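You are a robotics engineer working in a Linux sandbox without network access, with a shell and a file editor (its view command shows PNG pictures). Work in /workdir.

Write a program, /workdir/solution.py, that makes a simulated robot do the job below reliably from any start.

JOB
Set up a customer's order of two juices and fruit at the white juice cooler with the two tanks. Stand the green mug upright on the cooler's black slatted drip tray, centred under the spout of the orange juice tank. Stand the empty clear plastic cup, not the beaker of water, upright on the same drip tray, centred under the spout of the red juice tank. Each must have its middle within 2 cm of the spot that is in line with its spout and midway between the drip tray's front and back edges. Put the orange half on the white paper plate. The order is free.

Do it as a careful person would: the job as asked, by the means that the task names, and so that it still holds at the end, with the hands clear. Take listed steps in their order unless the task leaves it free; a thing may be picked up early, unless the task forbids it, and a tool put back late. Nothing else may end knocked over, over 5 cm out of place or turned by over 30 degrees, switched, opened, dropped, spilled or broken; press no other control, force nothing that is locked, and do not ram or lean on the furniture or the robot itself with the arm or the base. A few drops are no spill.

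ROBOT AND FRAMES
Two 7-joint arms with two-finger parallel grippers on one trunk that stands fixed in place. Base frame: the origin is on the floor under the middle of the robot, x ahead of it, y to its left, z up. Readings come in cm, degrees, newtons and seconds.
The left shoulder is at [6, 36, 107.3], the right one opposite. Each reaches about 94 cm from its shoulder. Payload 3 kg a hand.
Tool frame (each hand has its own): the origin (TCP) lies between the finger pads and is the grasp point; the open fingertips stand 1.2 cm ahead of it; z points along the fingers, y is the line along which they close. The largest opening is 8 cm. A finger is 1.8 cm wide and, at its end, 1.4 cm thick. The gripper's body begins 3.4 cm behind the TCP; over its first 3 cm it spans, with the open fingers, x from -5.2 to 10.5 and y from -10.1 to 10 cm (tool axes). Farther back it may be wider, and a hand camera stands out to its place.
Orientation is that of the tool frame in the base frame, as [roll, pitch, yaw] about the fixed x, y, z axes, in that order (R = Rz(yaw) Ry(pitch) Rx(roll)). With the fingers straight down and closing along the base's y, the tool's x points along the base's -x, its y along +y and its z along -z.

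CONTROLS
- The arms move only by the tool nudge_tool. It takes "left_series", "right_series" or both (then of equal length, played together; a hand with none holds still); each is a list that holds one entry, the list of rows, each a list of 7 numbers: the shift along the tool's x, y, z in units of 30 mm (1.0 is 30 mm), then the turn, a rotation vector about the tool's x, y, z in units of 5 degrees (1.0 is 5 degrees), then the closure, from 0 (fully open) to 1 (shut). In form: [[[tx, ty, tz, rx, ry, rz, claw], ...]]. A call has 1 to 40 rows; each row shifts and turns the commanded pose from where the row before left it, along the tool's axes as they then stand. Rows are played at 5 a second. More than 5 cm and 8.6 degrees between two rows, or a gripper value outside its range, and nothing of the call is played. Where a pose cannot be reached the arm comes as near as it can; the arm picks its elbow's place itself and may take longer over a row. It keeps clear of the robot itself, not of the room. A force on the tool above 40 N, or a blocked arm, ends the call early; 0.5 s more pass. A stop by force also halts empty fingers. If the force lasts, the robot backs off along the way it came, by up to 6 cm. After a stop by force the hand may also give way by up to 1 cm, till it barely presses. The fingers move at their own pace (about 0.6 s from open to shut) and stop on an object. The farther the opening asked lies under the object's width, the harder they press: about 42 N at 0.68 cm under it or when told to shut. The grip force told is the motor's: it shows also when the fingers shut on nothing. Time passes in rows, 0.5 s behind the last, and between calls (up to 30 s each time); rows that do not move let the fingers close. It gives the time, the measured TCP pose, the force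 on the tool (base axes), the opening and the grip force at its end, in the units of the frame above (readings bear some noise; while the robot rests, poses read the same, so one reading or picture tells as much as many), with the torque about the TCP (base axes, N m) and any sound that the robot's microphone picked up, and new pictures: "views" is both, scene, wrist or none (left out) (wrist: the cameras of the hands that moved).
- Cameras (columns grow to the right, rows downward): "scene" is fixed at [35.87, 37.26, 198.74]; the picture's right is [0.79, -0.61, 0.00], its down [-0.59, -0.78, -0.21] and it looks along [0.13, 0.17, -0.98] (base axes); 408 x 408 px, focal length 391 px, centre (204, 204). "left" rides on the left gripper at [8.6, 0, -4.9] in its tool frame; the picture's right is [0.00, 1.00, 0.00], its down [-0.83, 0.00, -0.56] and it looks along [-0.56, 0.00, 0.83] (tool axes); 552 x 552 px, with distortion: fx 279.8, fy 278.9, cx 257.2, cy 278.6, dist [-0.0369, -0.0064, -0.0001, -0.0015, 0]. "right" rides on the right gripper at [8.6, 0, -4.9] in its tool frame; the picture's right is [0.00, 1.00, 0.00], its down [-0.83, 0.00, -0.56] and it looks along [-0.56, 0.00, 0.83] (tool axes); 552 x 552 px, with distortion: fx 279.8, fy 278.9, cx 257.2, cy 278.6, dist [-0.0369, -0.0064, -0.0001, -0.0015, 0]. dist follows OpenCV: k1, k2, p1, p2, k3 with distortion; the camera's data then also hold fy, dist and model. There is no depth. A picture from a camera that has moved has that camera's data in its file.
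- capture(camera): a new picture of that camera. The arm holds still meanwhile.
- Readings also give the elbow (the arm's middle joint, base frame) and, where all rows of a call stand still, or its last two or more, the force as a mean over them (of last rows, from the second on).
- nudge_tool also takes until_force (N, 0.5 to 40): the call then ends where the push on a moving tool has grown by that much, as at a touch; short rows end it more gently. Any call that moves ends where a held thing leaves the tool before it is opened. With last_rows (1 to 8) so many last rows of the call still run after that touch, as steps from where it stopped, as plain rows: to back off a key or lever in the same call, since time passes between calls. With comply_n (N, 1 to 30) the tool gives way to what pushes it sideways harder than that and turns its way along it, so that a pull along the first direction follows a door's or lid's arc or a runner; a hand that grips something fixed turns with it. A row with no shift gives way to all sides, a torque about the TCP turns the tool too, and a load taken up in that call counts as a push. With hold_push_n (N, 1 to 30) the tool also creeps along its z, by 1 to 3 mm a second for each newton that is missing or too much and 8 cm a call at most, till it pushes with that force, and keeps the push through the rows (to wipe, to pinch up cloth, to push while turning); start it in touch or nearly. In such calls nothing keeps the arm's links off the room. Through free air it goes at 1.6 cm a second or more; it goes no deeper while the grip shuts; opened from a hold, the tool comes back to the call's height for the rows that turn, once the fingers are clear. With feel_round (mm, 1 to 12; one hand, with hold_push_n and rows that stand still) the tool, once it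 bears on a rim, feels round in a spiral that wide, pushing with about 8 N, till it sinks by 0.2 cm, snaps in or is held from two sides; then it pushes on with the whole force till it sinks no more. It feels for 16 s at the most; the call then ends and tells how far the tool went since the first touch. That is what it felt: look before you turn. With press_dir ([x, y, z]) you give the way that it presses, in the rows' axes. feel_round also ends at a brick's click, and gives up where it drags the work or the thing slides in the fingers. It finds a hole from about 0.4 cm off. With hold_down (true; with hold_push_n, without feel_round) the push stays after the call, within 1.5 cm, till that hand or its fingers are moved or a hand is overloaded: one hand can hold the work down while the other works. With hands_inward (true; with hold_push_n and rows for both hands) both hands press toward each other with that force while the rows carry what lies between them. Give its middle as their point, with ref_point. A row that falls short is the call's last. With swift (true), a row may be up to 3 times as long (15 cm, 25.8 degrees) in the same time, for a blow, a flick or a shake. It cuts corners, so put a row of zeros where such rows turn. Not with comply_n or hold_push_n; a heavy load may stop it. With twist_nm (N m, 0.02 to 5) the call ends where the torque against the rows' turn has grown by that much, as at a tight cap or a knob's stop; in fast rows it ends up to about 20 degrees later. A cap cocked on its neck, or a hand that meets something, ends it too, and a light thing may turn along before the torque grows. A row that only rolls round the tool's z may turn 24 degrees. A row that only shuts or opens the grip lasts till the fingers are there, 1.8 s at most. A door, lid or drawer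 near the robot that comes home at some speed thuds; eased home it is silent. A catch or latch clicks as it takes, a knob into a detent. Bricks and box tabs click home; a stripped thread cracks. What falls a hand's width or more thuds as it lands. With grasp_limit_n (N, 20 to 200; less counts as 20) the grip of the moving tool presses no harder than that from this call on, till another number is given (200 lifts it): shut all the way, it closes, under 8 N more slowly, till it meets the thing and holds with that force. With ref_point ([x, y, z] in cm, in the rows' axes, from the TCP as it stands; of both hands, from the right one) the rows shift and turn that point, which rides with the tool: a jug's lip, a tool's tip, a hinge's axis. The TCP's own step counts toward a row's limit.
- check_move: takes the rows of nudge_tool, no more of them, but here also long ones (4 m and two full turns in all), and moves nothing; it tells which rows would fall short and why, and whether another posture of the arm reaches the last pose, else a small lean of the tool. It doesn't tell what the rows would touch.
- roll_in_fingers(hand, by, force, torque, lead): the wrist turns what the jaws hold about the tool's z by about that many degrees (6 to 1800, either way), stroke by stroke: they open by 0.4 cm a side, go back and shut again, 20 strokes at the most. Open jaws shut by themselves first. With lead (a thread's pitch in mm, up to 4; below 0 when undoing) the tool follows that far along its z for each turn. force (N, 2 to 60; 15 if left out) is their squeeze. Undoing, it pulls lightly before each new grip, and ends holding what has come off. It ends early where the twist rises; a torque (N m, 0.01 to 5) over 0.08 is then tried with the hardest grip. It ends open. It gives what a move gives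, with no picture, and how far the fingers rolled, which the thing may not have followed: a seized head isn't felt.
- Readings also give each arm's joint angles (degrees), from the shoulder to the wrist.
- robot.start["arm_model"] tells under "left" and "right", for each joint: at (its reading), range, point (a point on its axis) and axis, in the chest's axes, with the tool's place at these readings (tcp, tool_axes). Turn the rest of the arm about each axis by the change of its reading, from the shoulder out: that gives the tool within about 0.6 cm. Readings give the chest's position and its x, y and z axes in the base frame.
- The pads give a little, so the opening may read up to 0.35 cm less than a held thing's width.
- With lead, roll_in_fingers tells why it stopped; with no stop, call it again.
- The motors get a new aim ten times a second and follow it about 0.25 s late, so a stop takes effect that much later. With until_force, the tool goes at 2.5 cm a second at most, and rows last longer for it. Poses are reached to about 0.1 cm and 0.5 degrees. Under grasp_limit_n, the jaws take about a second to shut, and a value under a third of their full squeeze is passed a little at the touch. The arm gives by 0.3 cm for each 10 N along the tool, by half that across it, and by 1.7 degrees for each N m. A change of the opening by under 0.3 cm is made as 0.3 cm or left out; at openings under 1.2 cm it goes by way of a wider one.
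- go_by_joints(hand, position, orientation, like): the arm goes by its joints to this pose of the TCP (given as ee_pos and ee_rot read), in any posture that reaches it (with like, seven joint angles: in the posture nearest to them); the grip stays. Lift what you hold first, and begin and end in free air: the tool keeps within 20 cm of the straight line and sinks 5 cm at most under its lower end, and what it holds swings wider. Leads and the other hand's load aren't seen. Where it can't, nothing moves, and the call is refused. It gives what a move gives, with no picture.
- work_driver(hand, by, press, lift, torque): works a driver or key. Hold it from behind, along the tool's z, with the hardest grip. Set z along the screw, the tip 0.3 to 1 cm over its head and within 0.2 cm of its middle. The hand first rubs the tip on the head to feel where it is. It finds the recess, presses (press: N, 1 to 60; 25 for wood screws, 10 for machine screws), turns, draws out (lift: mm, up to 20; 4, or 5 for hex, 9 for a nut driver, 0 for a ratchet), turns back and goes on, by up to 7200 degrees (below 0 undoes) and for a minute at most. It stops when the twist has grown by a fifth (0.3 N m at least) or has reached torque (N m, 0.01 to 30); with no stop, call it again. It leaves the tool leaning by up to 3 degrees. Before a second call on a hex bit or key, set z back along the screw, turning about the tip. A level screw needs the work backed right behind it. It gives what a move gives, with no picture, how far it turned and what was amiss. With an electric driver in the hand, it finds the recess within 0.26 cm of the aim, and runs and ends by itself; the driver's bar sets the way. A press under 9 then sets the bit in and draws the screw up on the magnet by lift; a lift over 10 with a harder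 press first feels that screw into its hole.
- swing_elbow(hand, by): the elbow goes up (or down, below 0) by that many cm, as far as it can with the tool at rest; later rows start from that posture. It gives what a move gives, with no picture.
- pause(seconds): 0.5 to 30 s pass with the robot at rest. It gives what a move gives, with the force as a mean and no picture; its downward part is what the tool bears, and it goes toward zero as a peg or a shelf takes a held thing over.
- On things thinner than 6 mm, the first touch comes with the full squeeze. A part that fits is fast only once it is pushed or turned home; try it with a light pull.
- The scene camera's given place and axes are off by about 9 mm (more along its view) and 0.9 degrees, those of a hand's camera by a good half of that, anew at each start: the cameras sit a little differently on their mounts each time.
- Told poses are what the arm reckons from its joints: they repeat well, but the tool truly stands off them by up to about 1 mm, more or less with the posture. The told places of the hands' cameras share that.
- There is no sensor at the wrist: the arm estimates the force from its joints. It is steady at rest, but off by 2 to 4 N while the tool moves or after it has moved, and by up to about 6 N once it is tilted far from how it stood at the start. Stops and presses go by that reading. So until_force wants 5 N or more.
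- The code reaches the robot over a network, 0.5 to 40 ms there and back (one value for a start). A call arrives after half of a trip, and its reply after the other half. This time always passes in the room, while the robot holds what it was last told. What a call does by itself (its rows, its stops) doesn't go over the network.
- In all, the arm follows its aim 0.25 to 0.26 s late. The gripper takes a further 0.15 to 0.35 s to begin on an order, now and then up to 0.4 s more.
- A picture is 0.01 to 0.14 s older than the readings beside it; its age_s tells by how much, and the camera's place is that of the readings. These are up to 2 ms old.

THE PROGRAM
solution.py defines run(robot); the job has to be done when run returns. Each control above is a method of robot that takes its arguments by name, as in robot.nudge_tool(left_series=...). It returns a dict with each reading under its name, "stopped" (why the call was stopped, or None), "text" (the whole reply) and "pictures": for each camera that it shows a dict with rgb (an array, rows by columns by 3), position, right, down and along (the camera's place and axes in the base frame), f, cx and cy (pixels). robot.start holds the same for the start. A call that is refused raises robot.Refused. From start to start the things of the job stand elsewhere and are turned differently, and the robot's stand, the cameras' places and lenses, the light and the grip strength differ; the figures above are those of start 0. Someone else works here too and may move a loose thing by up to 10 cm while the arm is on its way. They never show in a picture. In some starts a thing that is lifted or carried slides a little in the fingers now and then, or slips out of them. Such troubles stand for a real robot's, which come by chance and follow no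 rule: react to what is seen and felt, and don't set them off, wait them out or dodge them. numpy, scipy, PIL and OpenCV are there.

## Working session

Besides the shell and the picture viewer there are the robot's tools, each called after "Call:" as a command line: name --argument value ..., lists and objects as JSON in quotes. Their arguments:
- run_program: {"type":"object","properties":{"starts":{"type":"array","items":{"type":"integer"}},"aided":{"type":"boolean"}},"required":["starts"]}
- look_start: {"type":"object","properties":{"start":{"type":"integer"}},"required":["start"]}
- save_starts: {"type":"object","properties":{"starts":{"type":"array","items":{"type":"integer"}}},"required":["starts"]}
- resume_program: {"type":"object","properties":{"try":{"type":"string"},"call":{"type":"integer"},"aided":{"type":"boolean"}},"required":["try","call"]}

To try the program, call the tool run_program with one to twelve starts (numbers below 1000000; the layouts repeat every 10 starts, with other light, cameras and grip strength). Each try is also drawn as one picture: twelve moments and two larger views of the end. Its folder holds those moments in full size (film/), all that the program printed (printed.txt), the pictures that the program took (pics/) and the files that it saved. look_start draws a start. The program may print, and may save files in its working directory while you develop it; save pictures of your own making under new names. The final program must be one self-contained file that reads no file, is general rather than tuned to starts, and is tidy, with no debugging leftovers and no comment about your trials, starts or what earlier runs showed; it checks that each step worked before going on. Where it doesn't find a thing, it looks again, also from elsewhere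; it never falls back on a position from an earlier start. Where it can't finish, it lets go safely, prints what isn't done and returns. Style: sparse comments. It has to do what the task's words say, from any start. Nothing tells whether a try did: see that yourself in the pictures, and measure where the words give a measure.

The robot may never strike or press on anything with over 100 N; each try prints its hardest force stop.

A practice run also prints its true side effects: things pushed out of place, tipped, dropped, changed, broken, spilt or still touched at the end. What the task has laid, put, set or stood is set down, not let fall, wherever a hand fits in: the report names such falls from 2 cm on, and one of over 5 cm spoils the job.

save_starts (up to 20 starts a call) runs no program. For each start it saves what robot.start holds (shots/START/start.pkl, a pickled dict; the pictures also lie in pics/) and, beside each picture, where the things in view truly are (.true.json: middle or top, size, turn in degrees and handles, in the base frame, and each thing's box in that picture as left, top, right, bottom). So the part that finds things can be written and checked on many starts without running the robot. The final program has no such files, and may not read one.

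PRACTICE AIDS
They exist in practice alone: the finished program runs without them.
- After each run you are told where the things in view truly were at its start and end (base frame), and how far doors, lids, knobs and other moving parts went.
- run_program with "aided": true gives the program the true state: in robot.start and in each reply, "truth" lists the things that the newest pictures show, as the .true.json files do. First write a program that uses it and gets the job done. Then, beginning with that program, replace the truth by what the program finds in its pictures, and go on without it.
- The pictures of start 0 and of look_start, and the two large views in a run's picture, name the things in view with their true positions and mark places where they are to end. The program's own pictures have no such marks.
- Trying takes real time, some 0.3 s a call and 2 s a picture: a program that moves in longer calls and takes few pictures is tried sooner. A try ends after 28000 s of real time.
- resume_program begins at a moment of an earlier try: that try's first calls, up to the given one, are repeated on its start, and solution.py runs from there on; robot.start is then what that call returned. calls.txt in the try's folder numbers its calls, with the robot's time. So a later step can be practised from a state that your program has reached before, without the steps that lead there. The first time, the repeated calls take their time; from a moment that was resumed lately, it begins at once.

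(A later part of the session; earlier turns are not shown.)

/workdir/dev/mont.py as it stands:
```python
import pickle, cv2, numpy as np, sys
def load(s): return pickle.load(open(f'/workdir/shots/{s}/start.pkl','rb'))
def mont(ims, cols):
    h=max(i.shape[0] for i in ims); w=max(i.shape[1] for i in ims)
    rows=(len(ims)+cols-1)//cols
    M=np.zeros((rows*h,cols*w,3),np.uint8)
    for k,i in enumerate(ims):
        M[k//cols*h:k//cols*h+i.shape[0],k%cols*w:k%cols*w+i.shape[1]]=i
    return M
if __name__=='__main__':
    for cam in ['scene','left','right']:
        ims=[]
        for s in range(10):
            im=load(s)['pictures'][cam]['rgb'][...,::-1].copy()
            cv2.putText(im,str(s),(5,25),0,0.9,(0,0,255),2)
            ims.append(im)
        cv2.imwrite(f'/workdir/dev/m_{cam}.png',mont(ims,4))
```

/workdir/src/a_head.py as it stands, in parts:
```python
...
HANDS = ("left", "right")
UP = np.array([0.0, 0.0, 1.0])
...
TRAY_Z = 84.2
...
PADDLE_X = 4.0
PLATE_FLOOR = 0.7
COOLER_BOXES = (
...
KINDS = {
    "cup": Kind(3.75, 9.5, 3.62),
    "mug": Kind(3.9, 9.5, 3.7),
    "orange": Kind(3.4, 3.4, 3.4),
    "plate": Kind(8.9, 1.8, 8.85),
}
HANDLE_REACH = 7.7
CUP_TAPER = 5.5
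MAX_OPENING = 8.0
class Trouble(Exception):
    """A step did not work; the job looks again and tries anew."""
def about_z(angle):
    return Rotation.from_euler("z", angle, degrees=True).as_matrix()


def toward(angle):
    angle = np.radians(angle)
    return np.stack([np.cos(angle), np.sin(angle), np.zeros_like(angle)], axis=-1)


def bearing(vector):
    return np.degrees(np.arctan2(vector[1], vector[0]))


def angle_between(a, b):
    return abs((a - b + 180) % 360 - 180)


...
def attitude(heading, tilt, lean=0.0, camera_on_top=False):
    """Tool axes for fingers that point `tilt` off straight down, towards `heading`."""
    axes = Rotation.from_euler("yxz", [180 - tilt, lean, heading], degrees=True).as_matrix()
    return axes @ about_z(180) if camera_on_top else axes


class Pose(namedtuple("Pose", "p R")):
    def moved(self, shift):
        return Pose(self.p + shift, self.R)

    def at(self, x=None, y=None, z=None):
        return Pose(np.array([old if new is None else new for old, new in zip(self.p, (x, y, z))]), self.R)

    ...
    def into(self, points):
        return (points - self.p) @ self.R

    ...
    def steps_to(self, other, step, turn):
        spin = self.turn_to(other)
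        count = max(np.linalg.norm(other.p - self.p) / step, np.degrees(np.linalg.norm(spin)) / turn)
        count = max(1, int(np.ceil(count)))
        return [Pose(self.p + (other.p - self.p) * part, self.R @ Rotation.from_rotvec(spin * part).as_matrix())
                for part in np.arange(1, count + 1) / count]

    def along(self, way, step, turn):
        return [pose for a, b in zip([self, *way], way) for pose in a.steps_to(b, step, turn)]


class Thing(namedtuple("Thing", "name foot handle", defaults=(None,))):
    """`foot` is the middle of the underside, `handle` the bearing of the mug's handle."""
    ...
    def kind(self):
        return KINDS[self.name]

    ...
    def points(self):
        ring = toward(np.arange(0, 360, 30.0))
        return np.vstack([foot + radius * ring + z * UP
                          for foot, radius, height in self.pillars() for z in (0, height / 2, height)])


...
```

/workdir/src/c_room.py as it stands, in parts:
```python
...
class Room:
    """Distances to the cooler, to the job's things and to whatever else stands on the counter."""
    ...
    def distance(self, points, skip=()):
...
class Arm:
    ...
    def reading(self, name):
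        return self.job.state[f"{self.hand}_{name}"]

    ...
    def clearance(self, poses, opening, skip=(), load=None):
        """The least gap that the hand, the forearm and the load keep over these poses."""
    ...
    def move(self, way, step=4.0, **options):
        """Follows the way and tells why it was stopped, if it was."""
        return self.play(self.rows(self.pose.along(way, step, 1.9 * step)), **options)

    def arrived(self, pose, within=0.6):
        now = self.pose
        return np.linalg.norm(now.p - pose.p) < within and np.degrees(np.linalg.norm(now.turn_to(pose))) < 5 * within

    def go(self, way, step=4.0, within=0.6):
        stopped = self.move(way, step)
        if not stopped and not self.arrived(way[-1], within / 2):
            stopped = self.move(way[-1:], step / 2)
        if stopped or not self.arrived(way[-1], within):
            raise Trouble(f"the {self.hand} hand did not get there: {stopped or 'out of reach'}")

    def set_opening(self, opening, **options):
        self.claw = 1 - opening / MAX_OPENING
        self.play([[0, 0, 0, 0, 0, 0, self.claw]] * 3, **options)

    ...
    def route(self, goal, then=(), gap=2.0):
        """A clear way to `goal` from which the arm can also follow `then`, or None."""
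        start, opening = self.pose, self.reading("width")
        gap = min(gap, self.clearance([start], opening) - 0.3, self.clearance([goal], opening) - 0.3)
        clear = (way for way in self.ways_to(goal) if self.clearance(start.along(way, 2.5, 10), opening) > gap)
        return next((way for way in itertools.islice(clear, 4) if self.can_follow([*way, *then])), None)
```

```bash
cd /workdir/src; cat > d_job.py <<'E'


# ---------------------------------------------------------------- choosing grips

Style = namedtuple("Style", "tilt side camera_on_top cost")
WALL_STYLES = [Style(tilt, side, False, cost) for tilt, cost in ((30, 0.0), (22, 0.4), (38, 0.8)) for side in (1, -1)]
DOME_STYLES = [Style(0, 0, False, 0.0), Style(18, 0, False, 0.3), Style(25, 0, True, 0.6), Style(40, 0, True, 0.9)]
PINCH_DEPTH = 1.6
APPROACH_OPENING = {"cup": 3.6, "mug": 3.6, "orange": MAX_OPENING}
GRIP_FORCE = {"cup": 20, "mug": 200, "orange": 20}
CAMERA_AT = np.array([8.6, 0.0, -4.9])


def grip_pose(thing, heading, style):
    """Vessels are pinched by their wall, the orange is taken across its base."""
    if thing.name == "orange":
        tilt = np.radians(style.tilt)
        return Pose(thing.foot + (0.2 + 1.2 * np.cos(tilt) + 0.9 * np.sin(tilt)) * UP,
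                    attitude(heading, style.tilt, camera_on_top=style.camera_on_top))
    taper = CUP_TAPER if thing.name == "cup" else 0.0
    wall = thing.kind.ring - PINCH_DEPTH * np.tan(np.radians(taper))
    return Pose(thing.foot + style.side * wall * toward(heading + 90.0) + (thing.kind.height - PINCH_DEPTH) * UP,
                attitude(heading, style.tilt, -style.side * taper))


class Plan(namedtuple("Plan", "arm thing spot style heading last_heading")):
    @property
    def landed(self):
        """The thing at its spot. The mug's axis and the middle of its outline straddle the spot."""
        if self.thing.handle is None:
            return Thing(self.thing.name, self.spot)
        handle = self.thing.handle + self.last_heading - self.heading
        return Thing("mug", self.spot - (HANDLE_REACH - self.thing.kind.radius) / 4 * toward(handle), handle)

    @property
    def pick(self):
        return grip_pose(self.thing, self.heading, self.style)

    @property
    def place(self):
        return grip_pose(self.landed, self.last_heading, self.style)

    @property
    def hover(self):
        pick = self.pick
        if self.thing.name == "orange":
            return pick.moved(3 * UP - 10 * pick.R[:, 2])
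        return pick.moved(11 * UP - 2 * toward(self.heading))

    @property
    def descent(self):
        return [self.pick.moved(4.5 * UP), self.pick]

    @property
    def opening(self):
        return APPROACH_OPENING[self.thing.name]

    def carries(self):
        """Ways from the pick to just above the spot, the low ones first."""
        pick, place = self.pick, self.place
        load = pick.into(self.thing.points())
        shut = 6.8 if self.thing.name == "orange" else 0.5
        for rise in (2.2, 4.5, 7.5, 11.0):
            z = max(pick.p[2], place.p[2]) + rise
            first, last = pick.at(z=z), place.at(z=z)
            middle = first.steps_to(last, np.linalg.norm(last.p - first.p) * 0.51 + 0.1, np.inf)[0]
            shapes = [[]] + [[middle.moved(far * toward(way))] for far in (5, 10) for way in range(0, 360, 90)]
            for lane in place.p[0] - np.array([0.0, 3.0, 6.0, 10.5]):
                shapes += [[Pose(first.at(x=lane, y=y).p, last.R), last.at(x=lane)] for y in (first.p[1], middle.p[1])]
                shapes += [[first.at(x=lane), last.at(x=lane)]]
            for shape in sorted(shapes, key=lambda s: length_of([first, *s, last])):
                way = [*shape, last, place.moved(2.2 * UP)]
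                poses = [first, *first.along(way, 2.0, 8)]
                if (min(map(self.arm.ease, poses)) > 0
                        and self.arm.clearance(poses, shut, [self.thing.name], load) > 0.9):
                    yield [first, *way]


def length_of(way):
    return sum(np.linalg.norm(b.p - a.p) for a, b in zip(way, way[1:]))


def ranked_plans(arm, thing, spot):
    """Grips that can take the thing and set it down at the spot, as (score, plan)."""
    dome = thing.name == "orange"
    headings = np.arange(-90.0, 91, 15)
    skip = [thing.name]
    found = []
    for style in DOME_STYLES if dome else WALL_STYLES:
        at_spot = {}
        for heading in headings:
            plan = Plan(arm, thing, spot, style, heading, heading)
            if thing.handle is not None and angle_between(thing.handle, heading + 90 * style.side) < 60:
                continue
            ease = min(arm.ease(plan.pick), arm.ease(plan.hover))
            gap = ease > 0 and arm.clearance([plan.hover, *plan.descent], plan.opening, skip)
            if gap < 0.3:
                continue
            for last_heading in headings[np.abs(headings - heading) <= 60]:
                plan = plan._replace(last_heading=last_heading)
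                if last_heading not in at_spot:
                    poses = [plan.place, plan.place.moved(4.5 * UP)]
                    at_spot[last_heading] = arm.ease(plan.place), arm.clearance(poses, plan.opening, skip + ["plate"])
                last_ease, last_gap = at_spot[last_heading]
                if last_ease < 0 or last_gap < 0.5:
                    continue
                last_gap = min(last_gap, arm.job.room.distance(plan.landed.points() + 4 * UP, skip + ["plate"]).min())
                if last_gap > 0.5:
                    score = (2 * np.log(min(gap, 4.0)) + 2 * np.log(min(last_gap, 2.0)) - style.cost
                             + np.log(min(ease, 8) + 0.3) + np.log(min(last_ease, 8) + 0.3)
                             - 0.006 * (abs(last_heading - heading) + abs(last_heading)))
                    found.append((score, plan))
    return found


def viewpoint(target, heading, tilt, distance):
    """A pose from which the hand's camera has the target clear of the fingers."""
    axes, slant = attitude(heading, tilt), np.radians(tilt + 23)
    camera = target + distance * (np.cos(slant) * UP - np.sin(slant) * toward(heading))
    return Pose(camera - axes @ CAMERA_AT, axes)


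# ---------------------------------------------------------------- the job

class Job:
    def __init__(self, robot):
        self.robot = robot
        self.state = robot.start
        self.site = Pose(np.zeros(3), np.eye(3))
        self.room = Room()
        self.arms = [Arm(self, hand) for hand in HANDS]

    def park(self, arm):
        side = 1 if arm.hand == "left" else -1
        for x, y, z, heading in ((32, 68, 118, 20), (15, 78, 118, 45), (38, 52, 120, 0), (0, 80, 122, 70)):
            pose = Pose(self.site.into(np.array([x, side * y, z], float)), self.site.R.T @ attitude(side * heading, 0))
            way = not arm.parked and arm.clearance([pose], MAX_OPENING) > 4 and arm.route(pose)
            if way:
                arm.go(way, within=3.0)
                arm.parked = True

    def make_room_for(self, arm):
        self.park(self.arms[1 - self.arms.index(arm)])

    def look(self, target, heading, tilts, distance):
        """Takes a hand's camera to about this view of the target."""
        options = []
        for arm, turn, tilt, scale in itertools.product(self.arms, (0, -15, 15, -30, 30, -45, 45), tilts, (1, 0.85)):
            pose = viewpoint(np.array(target, float), heading + turn, tilt, distance * scale)
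            ease = arm.ease(pose)
            if ease > 1 and arm.clearance([pose], arm.reading("width")) > 3:
                cost = abs(turn) / 15 + tilts.index(tilt) + 5 * (1 - scale) + 1.5 * arm.parked - 0.3 * min(ease, 10)
                options.append((cost, arm, pose))
        for _, arm, pose in sorted(options, key=lambda option: option[0])[:12]:
            self.make_room_for(arm)
            way = arm.route(pose)
            if way:
                arm.go(way, within=3.0)
                return self.picture(arm)
        return None

    def spot_for(self, name):
        if name == "orange":
            return self.room.things["plate"].foot + PLATE_FLOOR * UP
        return np.array([0.0, self.room.spouts["orange" if name == "mug" else "red"], TRAY_Z])

    def workable(self, plan):
        """The way to the plan's hover pose, if the arm can do all of the plan."""
        carry = next(plan.carries(), None)
        if carry is None:
            return None
        self.make_room_for(plan.arm)
        return plan.arm.route(plan.hover, [*plan.descent, *carry, plan.place, plan.place.moved(4.5 * UP)])

    def choose(self, thing, spot):
        plans = sorted((entry for arm in self.arms for entry in ranked_plans(arm, thing, spot)), key=lambda e: -e[0])
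        tried = []
        for score, plan in plans:
            like = (plan.arm, plan.style)
            if tried.count(like) < 2 and len(tried) < 16:
                tried.append(like)
                way = self.workable(plan)
                self.note(f"plan {thing.name} {plan.arm.hand} {plan.style} {plan.heading} {plan.last_heading} score {score:.2f} of {len(plans)} ok {way is not None}")
                if way:
                    return plan, way
        raise Trouble(f"no way found to move the {thing.name}")

    def approach(self, name, spot):
        """Brings a hand above the thing and gives a plan that fits where it is now."""
        for _ in range(4):
            plan, way = self.choose(self.room.things[name], spot())
            plan.arm.set_opening(plan.opening)
            plan.arm.go(way)
            seen = self.close_look(plan)
            self.room.things[name] = seen
            if np.linalg.norm(seen.foot - plan.thing.foot) < 1.0:
                return plan._replace(thing=seen)
        raise Trouble(f"the {name} does not stay put")

    def holds(self, plan):
        low, high = (5.0, 7.5) if plan.thing.name == "orange" else (0.12, 1.6)
        return low < plan.arm.reading("width") < high

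    def pick_up(self, plan):
        arm, name = plan.arm, plan.thing.name
        arm.go(plan.descent[:1], step=2.5)
        stopped = arm.move([plan.pick], step=0.5, until_force=8)
        if stopped and not arm.arrived(plan.pick, 0.5):
            arm.move([arm.pose.moved(5 * UP)], step=1.5)
            raise Trouble(f"the fingers met something on the way down to the {name}")
        arm.set_opening(0.0, grasp_limit_n=GRIP_FORCE[name])
        self.note("gripped", arm)
        if not self.holds(plan):
            self.let_go(plan)
            raise Trouble(f"the grip missed the {name}")

    def let_go(self, plan):
        plan.arm.set_opening(plan.opening)
        plan.arm.move([plan.arm.pose.moved(4.5 * UP)], step=1.0)

    def carry(self, plan):
        arm = plan.arm
        way = next(plan.carries(), None)
        if way is None:
            self.let_go(plan)
            raise Trouble(f"no clear way for the {plan.thing.name}")
        for leg, step in ((way[:1], 1.0), (way[1:], 2.0)):
            stopped = arm.move(leg, step)
            self.note(f"carried {stopped}", arm)
            if stopped or not self.holds(plan):
                self.let_go(plan)
                raise Trouble(f"lost the {plan.thing.name}: {stopped}")

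    def set_down(self, plan):
        arm = plan.arm
        bottom = plan.place.moved(-0.7 * UP)
        for _ in range(4):
            before = arm.pose.p[2]
            stopped = arm.move([bottom], step=0.25, until_force=5)
            self.note(f"down {stopped}", arm)
            if not stopped or arm.pose.p[2] < plan.place.p[2] + 0.4 or before - arm.pose.p[2] < 0.3:
                break
        self.let_go(plan)
        self.room.things[plan.thing.name] = plan.landed

    def transfer(self, name):
        plan = self.approach(name, lambda: self.spot_for(name))
        self.pick_up(plan)
        self.carry(plan)
        self.set_down(plan)
E
cat > z_aid.py <<'E'


import pickle, time
SHOTS=[]; T0=time.time()
NAMES={'mug':'mug','clear drink cup':'cup','orange half':'orange','paper plate':'plate'}
def _truth(job,st):
    for t in st.get('truth',[]): job.T[t['name']]=t
def true_thing(job,name):
    t=[v for k,v in job.T.items() if NAMES.get(k)==name][0]
    c=job.site.into(np.array(t['centre'])); c[2]=t['foot_top_z'][0]
    if name!='mug': return Thing(name,c)
    h=t['yaw']-bearing(job.site.R[:,0])
    return Thing(name,c-1.9*toward(h),h)
def note(job,msg,arm=None):
    if arm: _truth(job,job.state); msg+=f" | {arm.pose.p.round(2)} w {arm.reading('width')} f {arm.reading('finger_force')} F {arm.reading('ft_force')} q {arm.reading('joint angles')}"
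    print(f"[{job.state['time_s']:.0f}/{time.time()-T0:.0f}]",msg.replace('; the commanded pose now lies on the row\'s line, as far along as the tool got','').replace('the force on the tool changed by as much as was asked','touch'))
def picture(job,arm,tag=None):
    cam=arm.hand if arm else 'scene'
    o=job.robot.capture(camera=cam); _truth(job,o)
    SHOTS.append(dict(pic=dict(o['pictures'][cam]),cam=cam,tag=tag or job.tag,truth=dict(job.T),st={k:v for k,v in job.state.items() if k not in('pictures','truth','text','arm_model')},site=tuple(job.site)))
    return True
def show(job,name):
    t=[v for k,v in job.T.items() if NAMES.get(k)==name][0]; th=true_thing(job,name)
    job.note(f"   true {name} foot {th.foot.round(2)} h {th.handle} tilt {t['tilt']}")
def close_look(job,plan):
    job.picture(plan.arm,'hover '+plan.thing.name); return true_thing(job,plan.thing.name)
Job.note=note; Job.picture=picture; Job.close_look=close_look
def run(robot):
    job=Job(robot); job.T={}; _truth(job,robot.start)
    L,R=job.T['left juice cooler drip tray'],job.T['right juice cooler drip tray']
    o=(np.array(L['top'])+R['top'])/2; o[2]=0
    job.site=Pose(o,about_z(L['yaw']+90)); job.room.spouts={'orange':10.,'red':-10.}
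    for c in('scene','left','right'): SHOTS.append(dict(pic=dict(robot.start['pictures'][c]),cam=c,tag='start',truth=dict(job.T),st={k:v for k,v in job.state.items() if k not in('pictures','truth','text','arm_model')},site=tuple(job.site)))
    try:
        job.tag='front'; job.note(f"front {job.look((2,0,96),0,(30,20,40),38)}")
        job.picture(None,'scene')
        job.tag='survey'
        for t,h in(((8,36,80),-15),((28,50,80),20),((14,68,80),0),((28,62,80),-30)):
            job.note(f"survey {job.look(t,h,(0,15,30),45)}",job.arms[0])
        job.room.clutter=spatial.cKDTree(np.vstack([Room.VOXELS[(np.hypot(Room.VOXELS[:,0]-x,Room.VOXELS[:,1]-y)<r)&(Room.VOXELS[:,2]<z)] for x,y,r,z in((43,41,8.5,104),(48,66,4,92),(35,82,6,92))]))
        for n in KINDS: job.room.things[n]=true_thing(job,n)
        for n in('cup','mug','orange'):
            for attempt in range(3):
                try:
                    plan=job.approach(n,lambda: job.spot_for(n)); show(job,n)
                    job.pick_up(plan); job.picture(plan.arm,'gripped '+n); show(job,n)
                    job.carry(plan); job.picture(plan.arm,'held '+n); show(job,n)
                    job.set_down(plan); job.picture(plan.arm,'released '+n); show(job,n)
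                    job.tag='check '+n
                    for tilts in((0,10,20),(30,40)): job.note(f"check {job.look(plan.landed.foot+4*UP,0,tilts,26)}")
                    break
                except Trouble as e:
                    job.note(f'TROUBLE {e}'); job.picture(None,'trouble'); job.picture(plan.arm,'trouble'); show(job,n)
                    for m in KINDS: job.room.things[m]=true_thing(job,m)
        for a in job.arms: job.park(a)
        job.picture(None,'end')
    finally:
        pickle.dump(SHOTS,open('shots.pkl','wb'))
E
cat a_head.py c_room.py d_job.py z_aid.py > ../solution.py; python3 -c "import ast;ast.parse(open('../solution.py').read())"
```

```text
(no output)
```

Call:
run_program --starts '[25]' --aided true

```text
start 25: the program ran to its end; ended at 128 s after 93 calls; force stops 0; side effects: none; picture: runs/005_start25/film.png
truly, at the start (base frame, cm): mug middle [59.8, 13.0, 84.7], turned -90.0 degrees; left juice cooler drip tray top [56.5, -17.0, 84.2], turned -90.0 degrees; clear drink cup middle [55.4, -2.0, 84.8], turned -103.0 degrees; right juice cooler drip tray top [56.5, -37.0, 84.2], turned -90.0 degrees; orange half middle [94.7, 28.6, 81.7], turned 113.0 degrees; paper plate middle [64.3, 47.7, 80.9], turned 129.0 degrees; left juice cooler paddle middle [60.6, -17.0, 103.6], turned to -0.0 degrees (shut 0.0, open 22.0); right juice cooler paddle middle [60.6, -37.0, 103.6], turned to -0.0 degrees (shut 0.0, open 22.0); teaspoon middle [81.0, 3.0, 80.7], turned -180.0 degrees; kettle lid middle [97.0, 13.5, 101.5], turned to -0.0 degrees (shut 0.0, open 82.0); kettle switch middle [87.3, 8.3, 83.8], turned to 0.0 degrees (shut 0.0, open 14.0)
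truly, at the end (base frame, cm): mug middle [56.7, -17.6, 88.9], turned -88.0 degrees; left juice cooler drip tray top [56.5, -17.0, 84.2], turned -90.0 degrees; clear drink cup middle [56.6, -36.8, 89.0], turned -99.0 degrees; right juice cooler drip tray top [56.5, -37.0, 84.2], turned -90.0 degrees; orange half middle [64.5, 47.7, 82.1], turned 113.0 degrees; paper plate middle [64.3, 47.7, 80.9], turned 129.0 degrees; right juice cooler paddle middle [60.6, -37.0, 103.6], turned to -0.0 degrees (shut 0.0, open 22.0)
truly, parts that move: left juice cooler paddle turns from 0 (shut) to 22 (open) degrees: -0 at the start, -0 to -0 on the way, -0 at the end; right juice cooler paddle turns from 0 (shut) to 22 (open) degrees: -0 at the start, -0 to -0 on the way, -0 at the end; kettle lid turns from 0 (shut) to 82 (open) degrees: -0 at the start, -0 to -0 on the way, -0 at the end; kettle switch turns from 0 (shut) to 14 (open) degrees: 0 at the start, 0 to 0 on the way, 0 at the end; bun steamer power switch turns from -24 (shut) to 24 (open) degrees: -24 at the start, -24 to -24 on the way, -24 at the end; bun steamer door turns from 0 (shut) to 110 (open) degrees: 0 at the start, 0 to 0 on the way, 0 at the end
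.9, 33.3, 101.7]
[40/89]    true cup foot [-0.9 25.2 80. ] h None tilt 0
[42/94] carried None | [-2.02 28.28 94.36] w 0.51 f 20.2 F [0.8, -0.3, 1.2] q [-10.9, 21.7, 49.8, 125.5, -88.1, 30.6, 91.8]
[46/107] carried None | [-0.8  -6.68 94.36] w 0.51 f 20.1 F [0.1, 0.0, 2.6] q [-65.4, 10.6, 58.7, 134.8, -140.5, -3.3, 114.1]
[46/108]    true cup foot [ 0.2 -9.9 86.5] h None tilt 1
[49/116] down stopped in row 11 (right hand): touch | [-0.85 -6.54 92.02] w 0.51 f 20.2 F [1.8, 0.3, 2.0] q [-75.0, 20.1, 66.6, 138.6, -129.7, 4.7, 95.9]
[52/123]    true cup foot [ 0.1 -9.8 84.2] h None tilt 0
[56/131] check True
[57/134] check True
[60/141] plan mug left Style(tilt=30, side=1, camera_on_top=False, cost=0.0) 15.0 15.0 score 7.87 of 181 ok True
[67/157]    true mug foot [ 3.3 41.9 80. ] h -90.0 tilt 0
[72/171] gripped | [ 2.25 45.44 87.99] w 0.55 f 40.2 F [0.2, 1.2, 2.9] q [-26.8, 21.9, 43.9, 132.2, -86.3, 27.3, 105.1]
[72/172]    true mug foot [ 3.4 42.1 79.9] h -87.0 tilt 1
[75/181] carried None | [ 2.44 45.39 94.18] w 0.55 f 39.5 F [-2.4, 0.5, -3.9] q [-31.3, 11.5, 49.3, 134.7, -67.3, 25.9, 89.4]
[79/196] carried None | [-1.04 14.47 94.3 ] w 0.55 f 40.5 F [-2.0, 1.4, -2.9] q [8.0, 40.1, 50.4, 99.5, -70.7, 60.9, 104.8]
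[79/197]    true mug foot [3.00e-02 1.12e+01 8.61e+01] h -88.0 tilt 1
[82/207] down stopped in row 11 (left hand): touch | [-0.99 14.45 92.27] w 0.55 f 39.9 F [-1.1, 1.0, -1.9] q [9.2, 41.6, 48.6, 99.6, -72.3, 59.5, 106.3]
[85/215]    true mug foot [ 0.13 11.3  84.2 ] h -88.0 tilt 0
[89/224] check True
[90/227] check True
[90/229] plan orange left Style(tilt=40, side=0, camera_on_top=True, cost=0.9) -15.0 -15.0 score 3.38 of 18 ok True
[101/252]    true orange foot [38.2 55.6 80. ] h None tilt 0
[107/266] gripped | [38.16 55.66 81.77] w 6.2 f 18.7 F [-1.9, 1.2, 2.0] q [163.6, -86.4, -132.9, 43.5, -56.7, 24.9, -175.5]
[107/267]    true orange foot [38.2 55.7 80. ] h None tilt 0
[108/271] carried None | [38.25 55.51 84.59] w 6.2 f 18.3 F [-0.7, 3.6, -0.2] q [162.1, -82.4, -132.8, 47.3, -57.8, 26.4, -173.1]
[112/284] carried None | [ 7.73 74.73 84.55] w 6.2 f 18.2 F [-1.5, 2.6, -2.0] q [107.7, -49.9, -131.5, 118.8, -112.8, 2.0, -126.4]
[112/285]    true orange foot [ 7.8 74.7 82.8] h None tilt 1
[115/293] down stopped in row 12 (left hand): touch | [ 7.88 74.69 82.14] w 6.2 f 18.2 F [-2.6, 2.4, 1.4] q [106.6, -55.8, -130.4, 116.9, -118.6, 4.5, -124.6]
[118/301]    true orange foot [ 8.  74.7 80.4] h None tilt 0
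[124/316] check True
[126/320] check True
```

View /workdir/runs/005_start25/film.png

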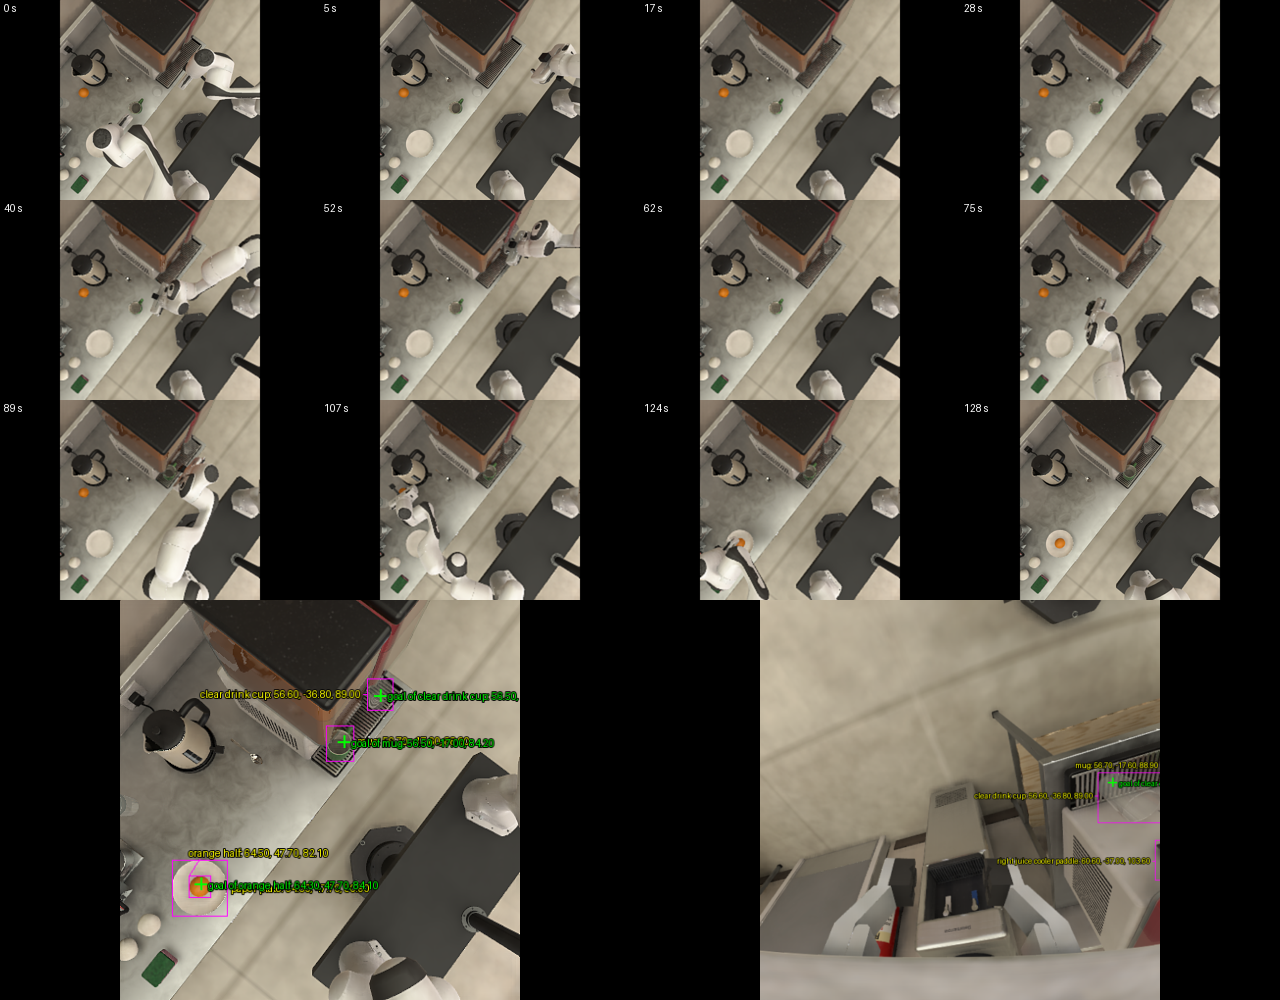

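```bash
cd /workdir/dev; head -8 ../runs/005_start25/printed.txt; python3 - <<'E'
import pickle
S=pickle.load(open('../runs/005_start25/shots.pkl','rb'))
for i,s in enumerate(S):
    if s['cam']!='scene': print(i,s['tag'],s['cam'],s['st'][s['cam']+'_elbow'],s['st'][s['cam']+'_joint angles'])
E
cat > showshots.py <<'E'
import sys,pickle,cv2,glob
from mont import mont
S=pickle.load(open(glob.glob(f'/workdir/runs/{sys.argv[1]}_*')[0]+'/shots.pkl','rb'))
idx=[int(a) for a in sys.argv[3:]] or range(len(S))
ims=[]
for i in idx:
    im=cv2.resize(S[i]['pic']['rgb'][::-1,::-1,::-1],(400,400),interpolation=cv2.INTER_AREA); cv2.putText(im,f"{i} {S[i]['tag']}",(5,18),0,0.6,(0,0,255),2); ims.append(im)
cv2.imwrite('/workdir/dev/v.png',mont(ims,int(sys.argv[2])))
E
python3 showshots.py 005 4 3 5 6 7 8 13 14 19 21 23 25 26
```

```text
[5/12] front True
[8/20] survey True | [-24.41  94.97 117.99] w 8.0 f 0.1 F [-0.1, -0.9, -1.8] q [-18.3, -30.3, -26.2, 129.2, -13.0, 78.8, -18.7]
[10/25] survey True | [-24.38  94.89 118.01] w 8.0 f 0.0 F [0.5, -0.6, -1.9] q [-18.3, -30.3, -26.2, 129.2, -13.0, 78.8, -18.7]
[20/45] survey True | [  5.01  68.24 116.41] w 8.0 f 0.1 F [-0.7, 1.2, -0.8] q [0.5, -1.0, -5.8, 106.0, -0.3, 75.0, -5.2]
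[22/50] survey True | [ 12.26  71.05 112.97] w 8.0 f 0.0 F [-1.1, 0.9, 0.7] q [-2.8, 6.5, -7.1, 104.9, 12.1, 57.6, -45.2]
[26/59] plan cup right Style(tilt=38, side=1, camera_on_top=False, cost=0.8) 15.0 15.0 score 6.82 of 145 ok True
[34/74]    true cup foot [-1.1 25.  80. ] h None tilt 0
[40/88] gripped | [-1.94 28.41 87.79] w 0.51 f 19.8 F [0.7, -0.7, 2.2] q [-5.3, 30.7, 44.2, 123.0, -100.9, 33.3, 101.7]
1 start left [9.9, 35.11, 139.7] [5.1, -7.6, 4.0, 124.9, 0.6, 62.7, 8.8]
2 start right [2.41, -36.09, 139.81] [17.5, -20.6, 7.1, 138.7, 2.7, 61.6, 22.7]
3 front right [-17.11, -41.09, 129.81] [14.0, -61.1, 4.3, 159.0, -5.4, 53.3, 19.1]
5 survey right [19.0, -26.7, 135.79] [13.3, 17.2, 46.8, 94.9, -28.4, 71.3, 82.4]
6 survey right [24.89, -27.5, 132.49] [8.7, 27.4, 41.8, 96.7, -47.1, 41.7, 53.2]
7 survey left [13.69, 36.78, 139.02] [0.5, -1.0, -5.8, 106.0, -0.3, 75.0, -5.2]
8 survey left [17.69, 37.6, 137.8] [-2.8, 6.5, -7.1, 104.9, 12.1, 57.6, -45.2]
9 hover cup right [18.19, -32.52, 137.4] [-15.8, 11.1, 54.6, 130.1, -75.3, 26.1, 83.7]
10 gripped cup right [27.61, -32.19, 131.47] [-5.3, 30.7, 44.2, 123.0, -100.9, 33.3, 101.7]
11 held cup right [16.6, -42.21, 137.61] [-65.4, 10.6, 58.7, 134.8, -140.5, -3.3, 114.1]
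12 released cup right [14.79, -41.8, 138.21] [-81.8, 8.3, 72.1, 138.3, -121.0, -5.7, 93.4]
13 check cup right [-0.7, -55.29, 132.8] [-127.8, 46.3, 127.3, 152.6, -51.7, 48.8, 35.3]
14 check cup right [-5.51, -55.11, 131.2] [-138.0, 51.0, 128.7, 163.7, -66.3, 37.1, 43.1]
15 hover mug left [12.7, 32.59, 139.12] [-32.3, -2.4, 51.5, 140.5, -43.7, 21.3, 73.0]
16 gripped mug left [24.0, 38.7, 134.41] [-26.8, 21.9, 43.9, 132.2, -86.3, 27.3, 105.1]
17 held mug left [29.2, 26.29, 128.1] [8.0, 40.1, 50.4, 99.5, -70.7, 60.9, 104.8]
18 released mug left [28.3, 26.5, 129.21] [7.7, 37.5, 50.8, 99.3, -67.8, 61.3, 102.6]
19 check mug left [25.1, 27.91, 132.49] [2.5, 30.5, 61.9, 99.7, -50.2, 63.2, 81.7]
20 check mug left [22.47, 27.62, 134.2] [4.0, 25.1, 60.6, 108.5, -60.3, 58.1, 93.5]
21 hover orange left [35.0, 44.9, 119.5] [153.6, -55.9, -143.5, 81.5, -49.0, 15.5, -165.0]
22 gripped orange left [38.3, 39.2, 103.7] [163.6, -86.4, -132.9, 43.5, -56.7, 24.9, -175.5]
23 held orange left [20.31, 60.5, 123.52] [107.7, -49.9, -131.5, 118.8, -112.8, 2.0, -126.4]
24 released orange left [20.1, 59.2, 125.39] [108.3, -45.7, -132.3, 120.4, -106.5, -0.7, -129.7]
25 check orange left [16.91, 43.79, 137.11] [112.9, -13.2, -121.5, 114.3, -13.0, 59.5, -2.2]
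26 check orange left [9.1, 30.2, 139.31] [125.2, 15.7, -134.5, 150.3, 57.9, 17.9, -60.1]
```

View /workdir/dev/v.png

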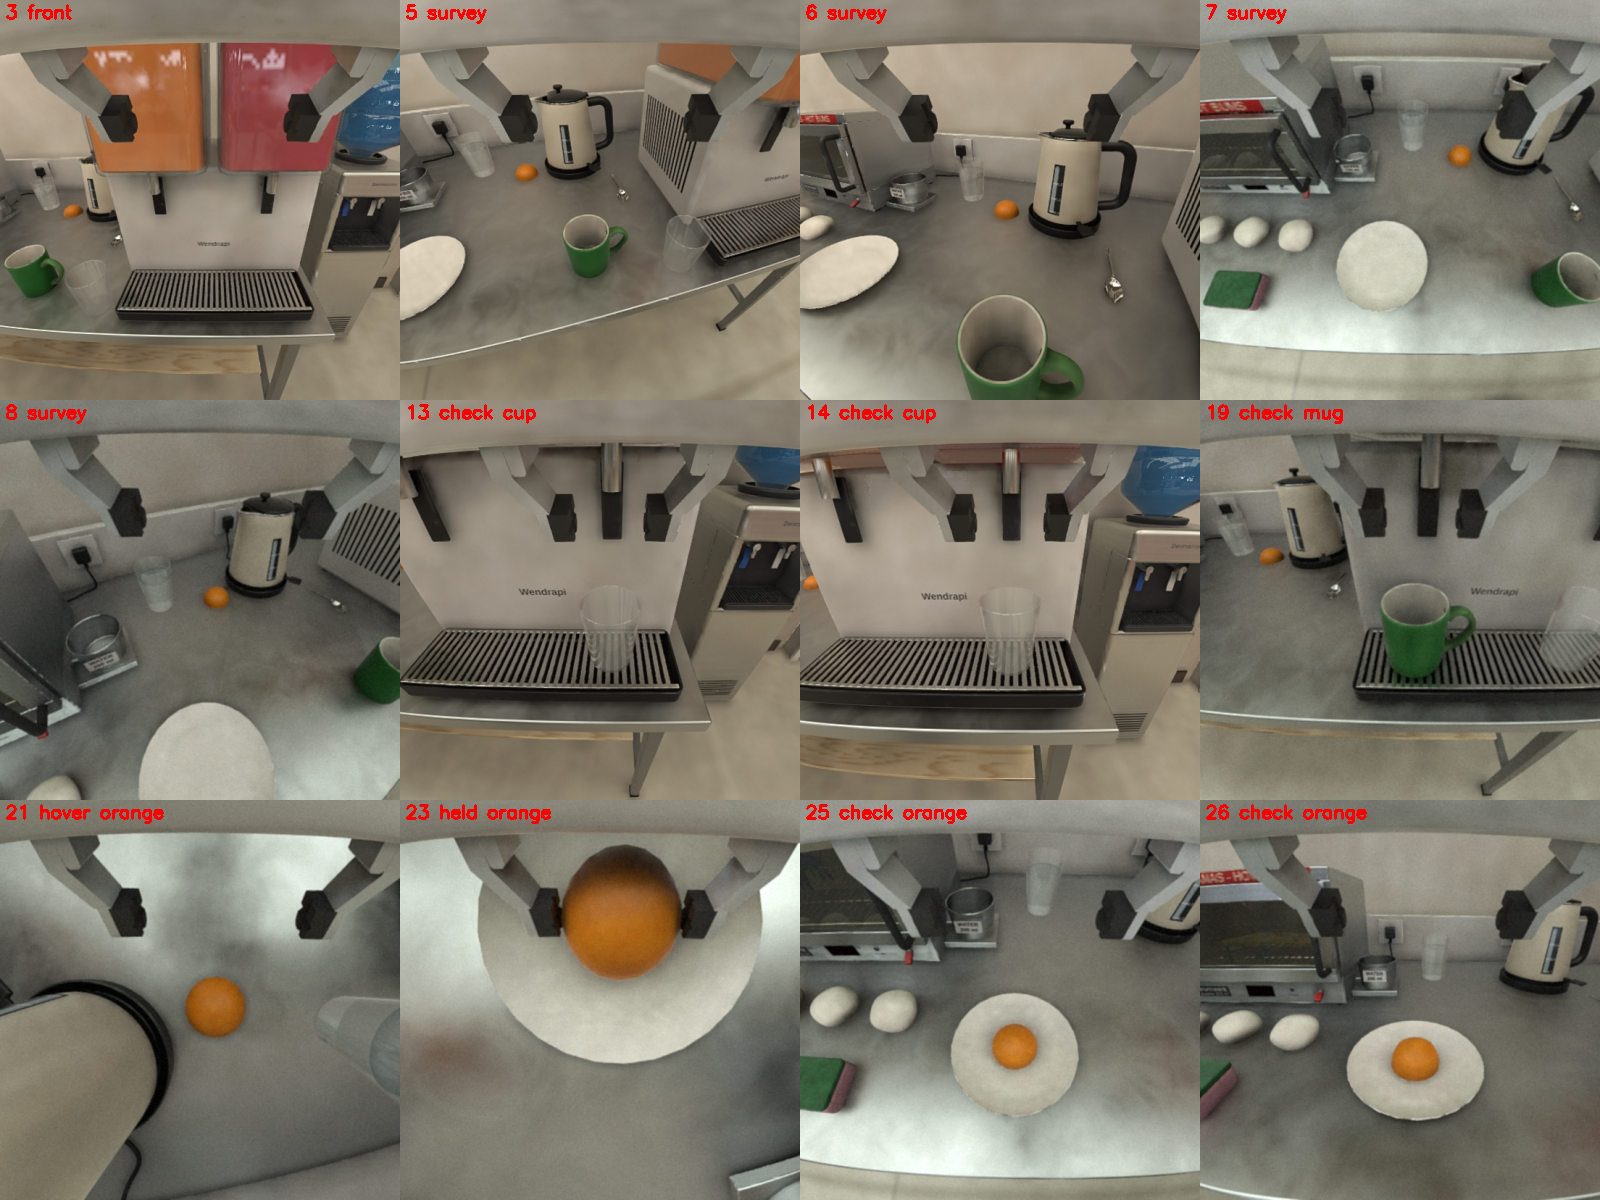

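```bash
cd /workdir/src; sed -i 's/PLATE_FLOOR = 0.7/PLATE_FLOOR = 0.45/' a_head.py; python3 - <<'E'
s=open('z_aid.py').read()
s=s.replace("""    print(f"[{job.state""","""    print(f"[{job.state""").replace("""as much as was asked','touch'))""","""as much as was asked','touch'),file=open('log.txt','a'))""")
open('z_aid.py','w').write(s)
E
cat a_head.py c_room.py d_job.py z_aid.py > ../solution.py
```

```text
(no output)
```

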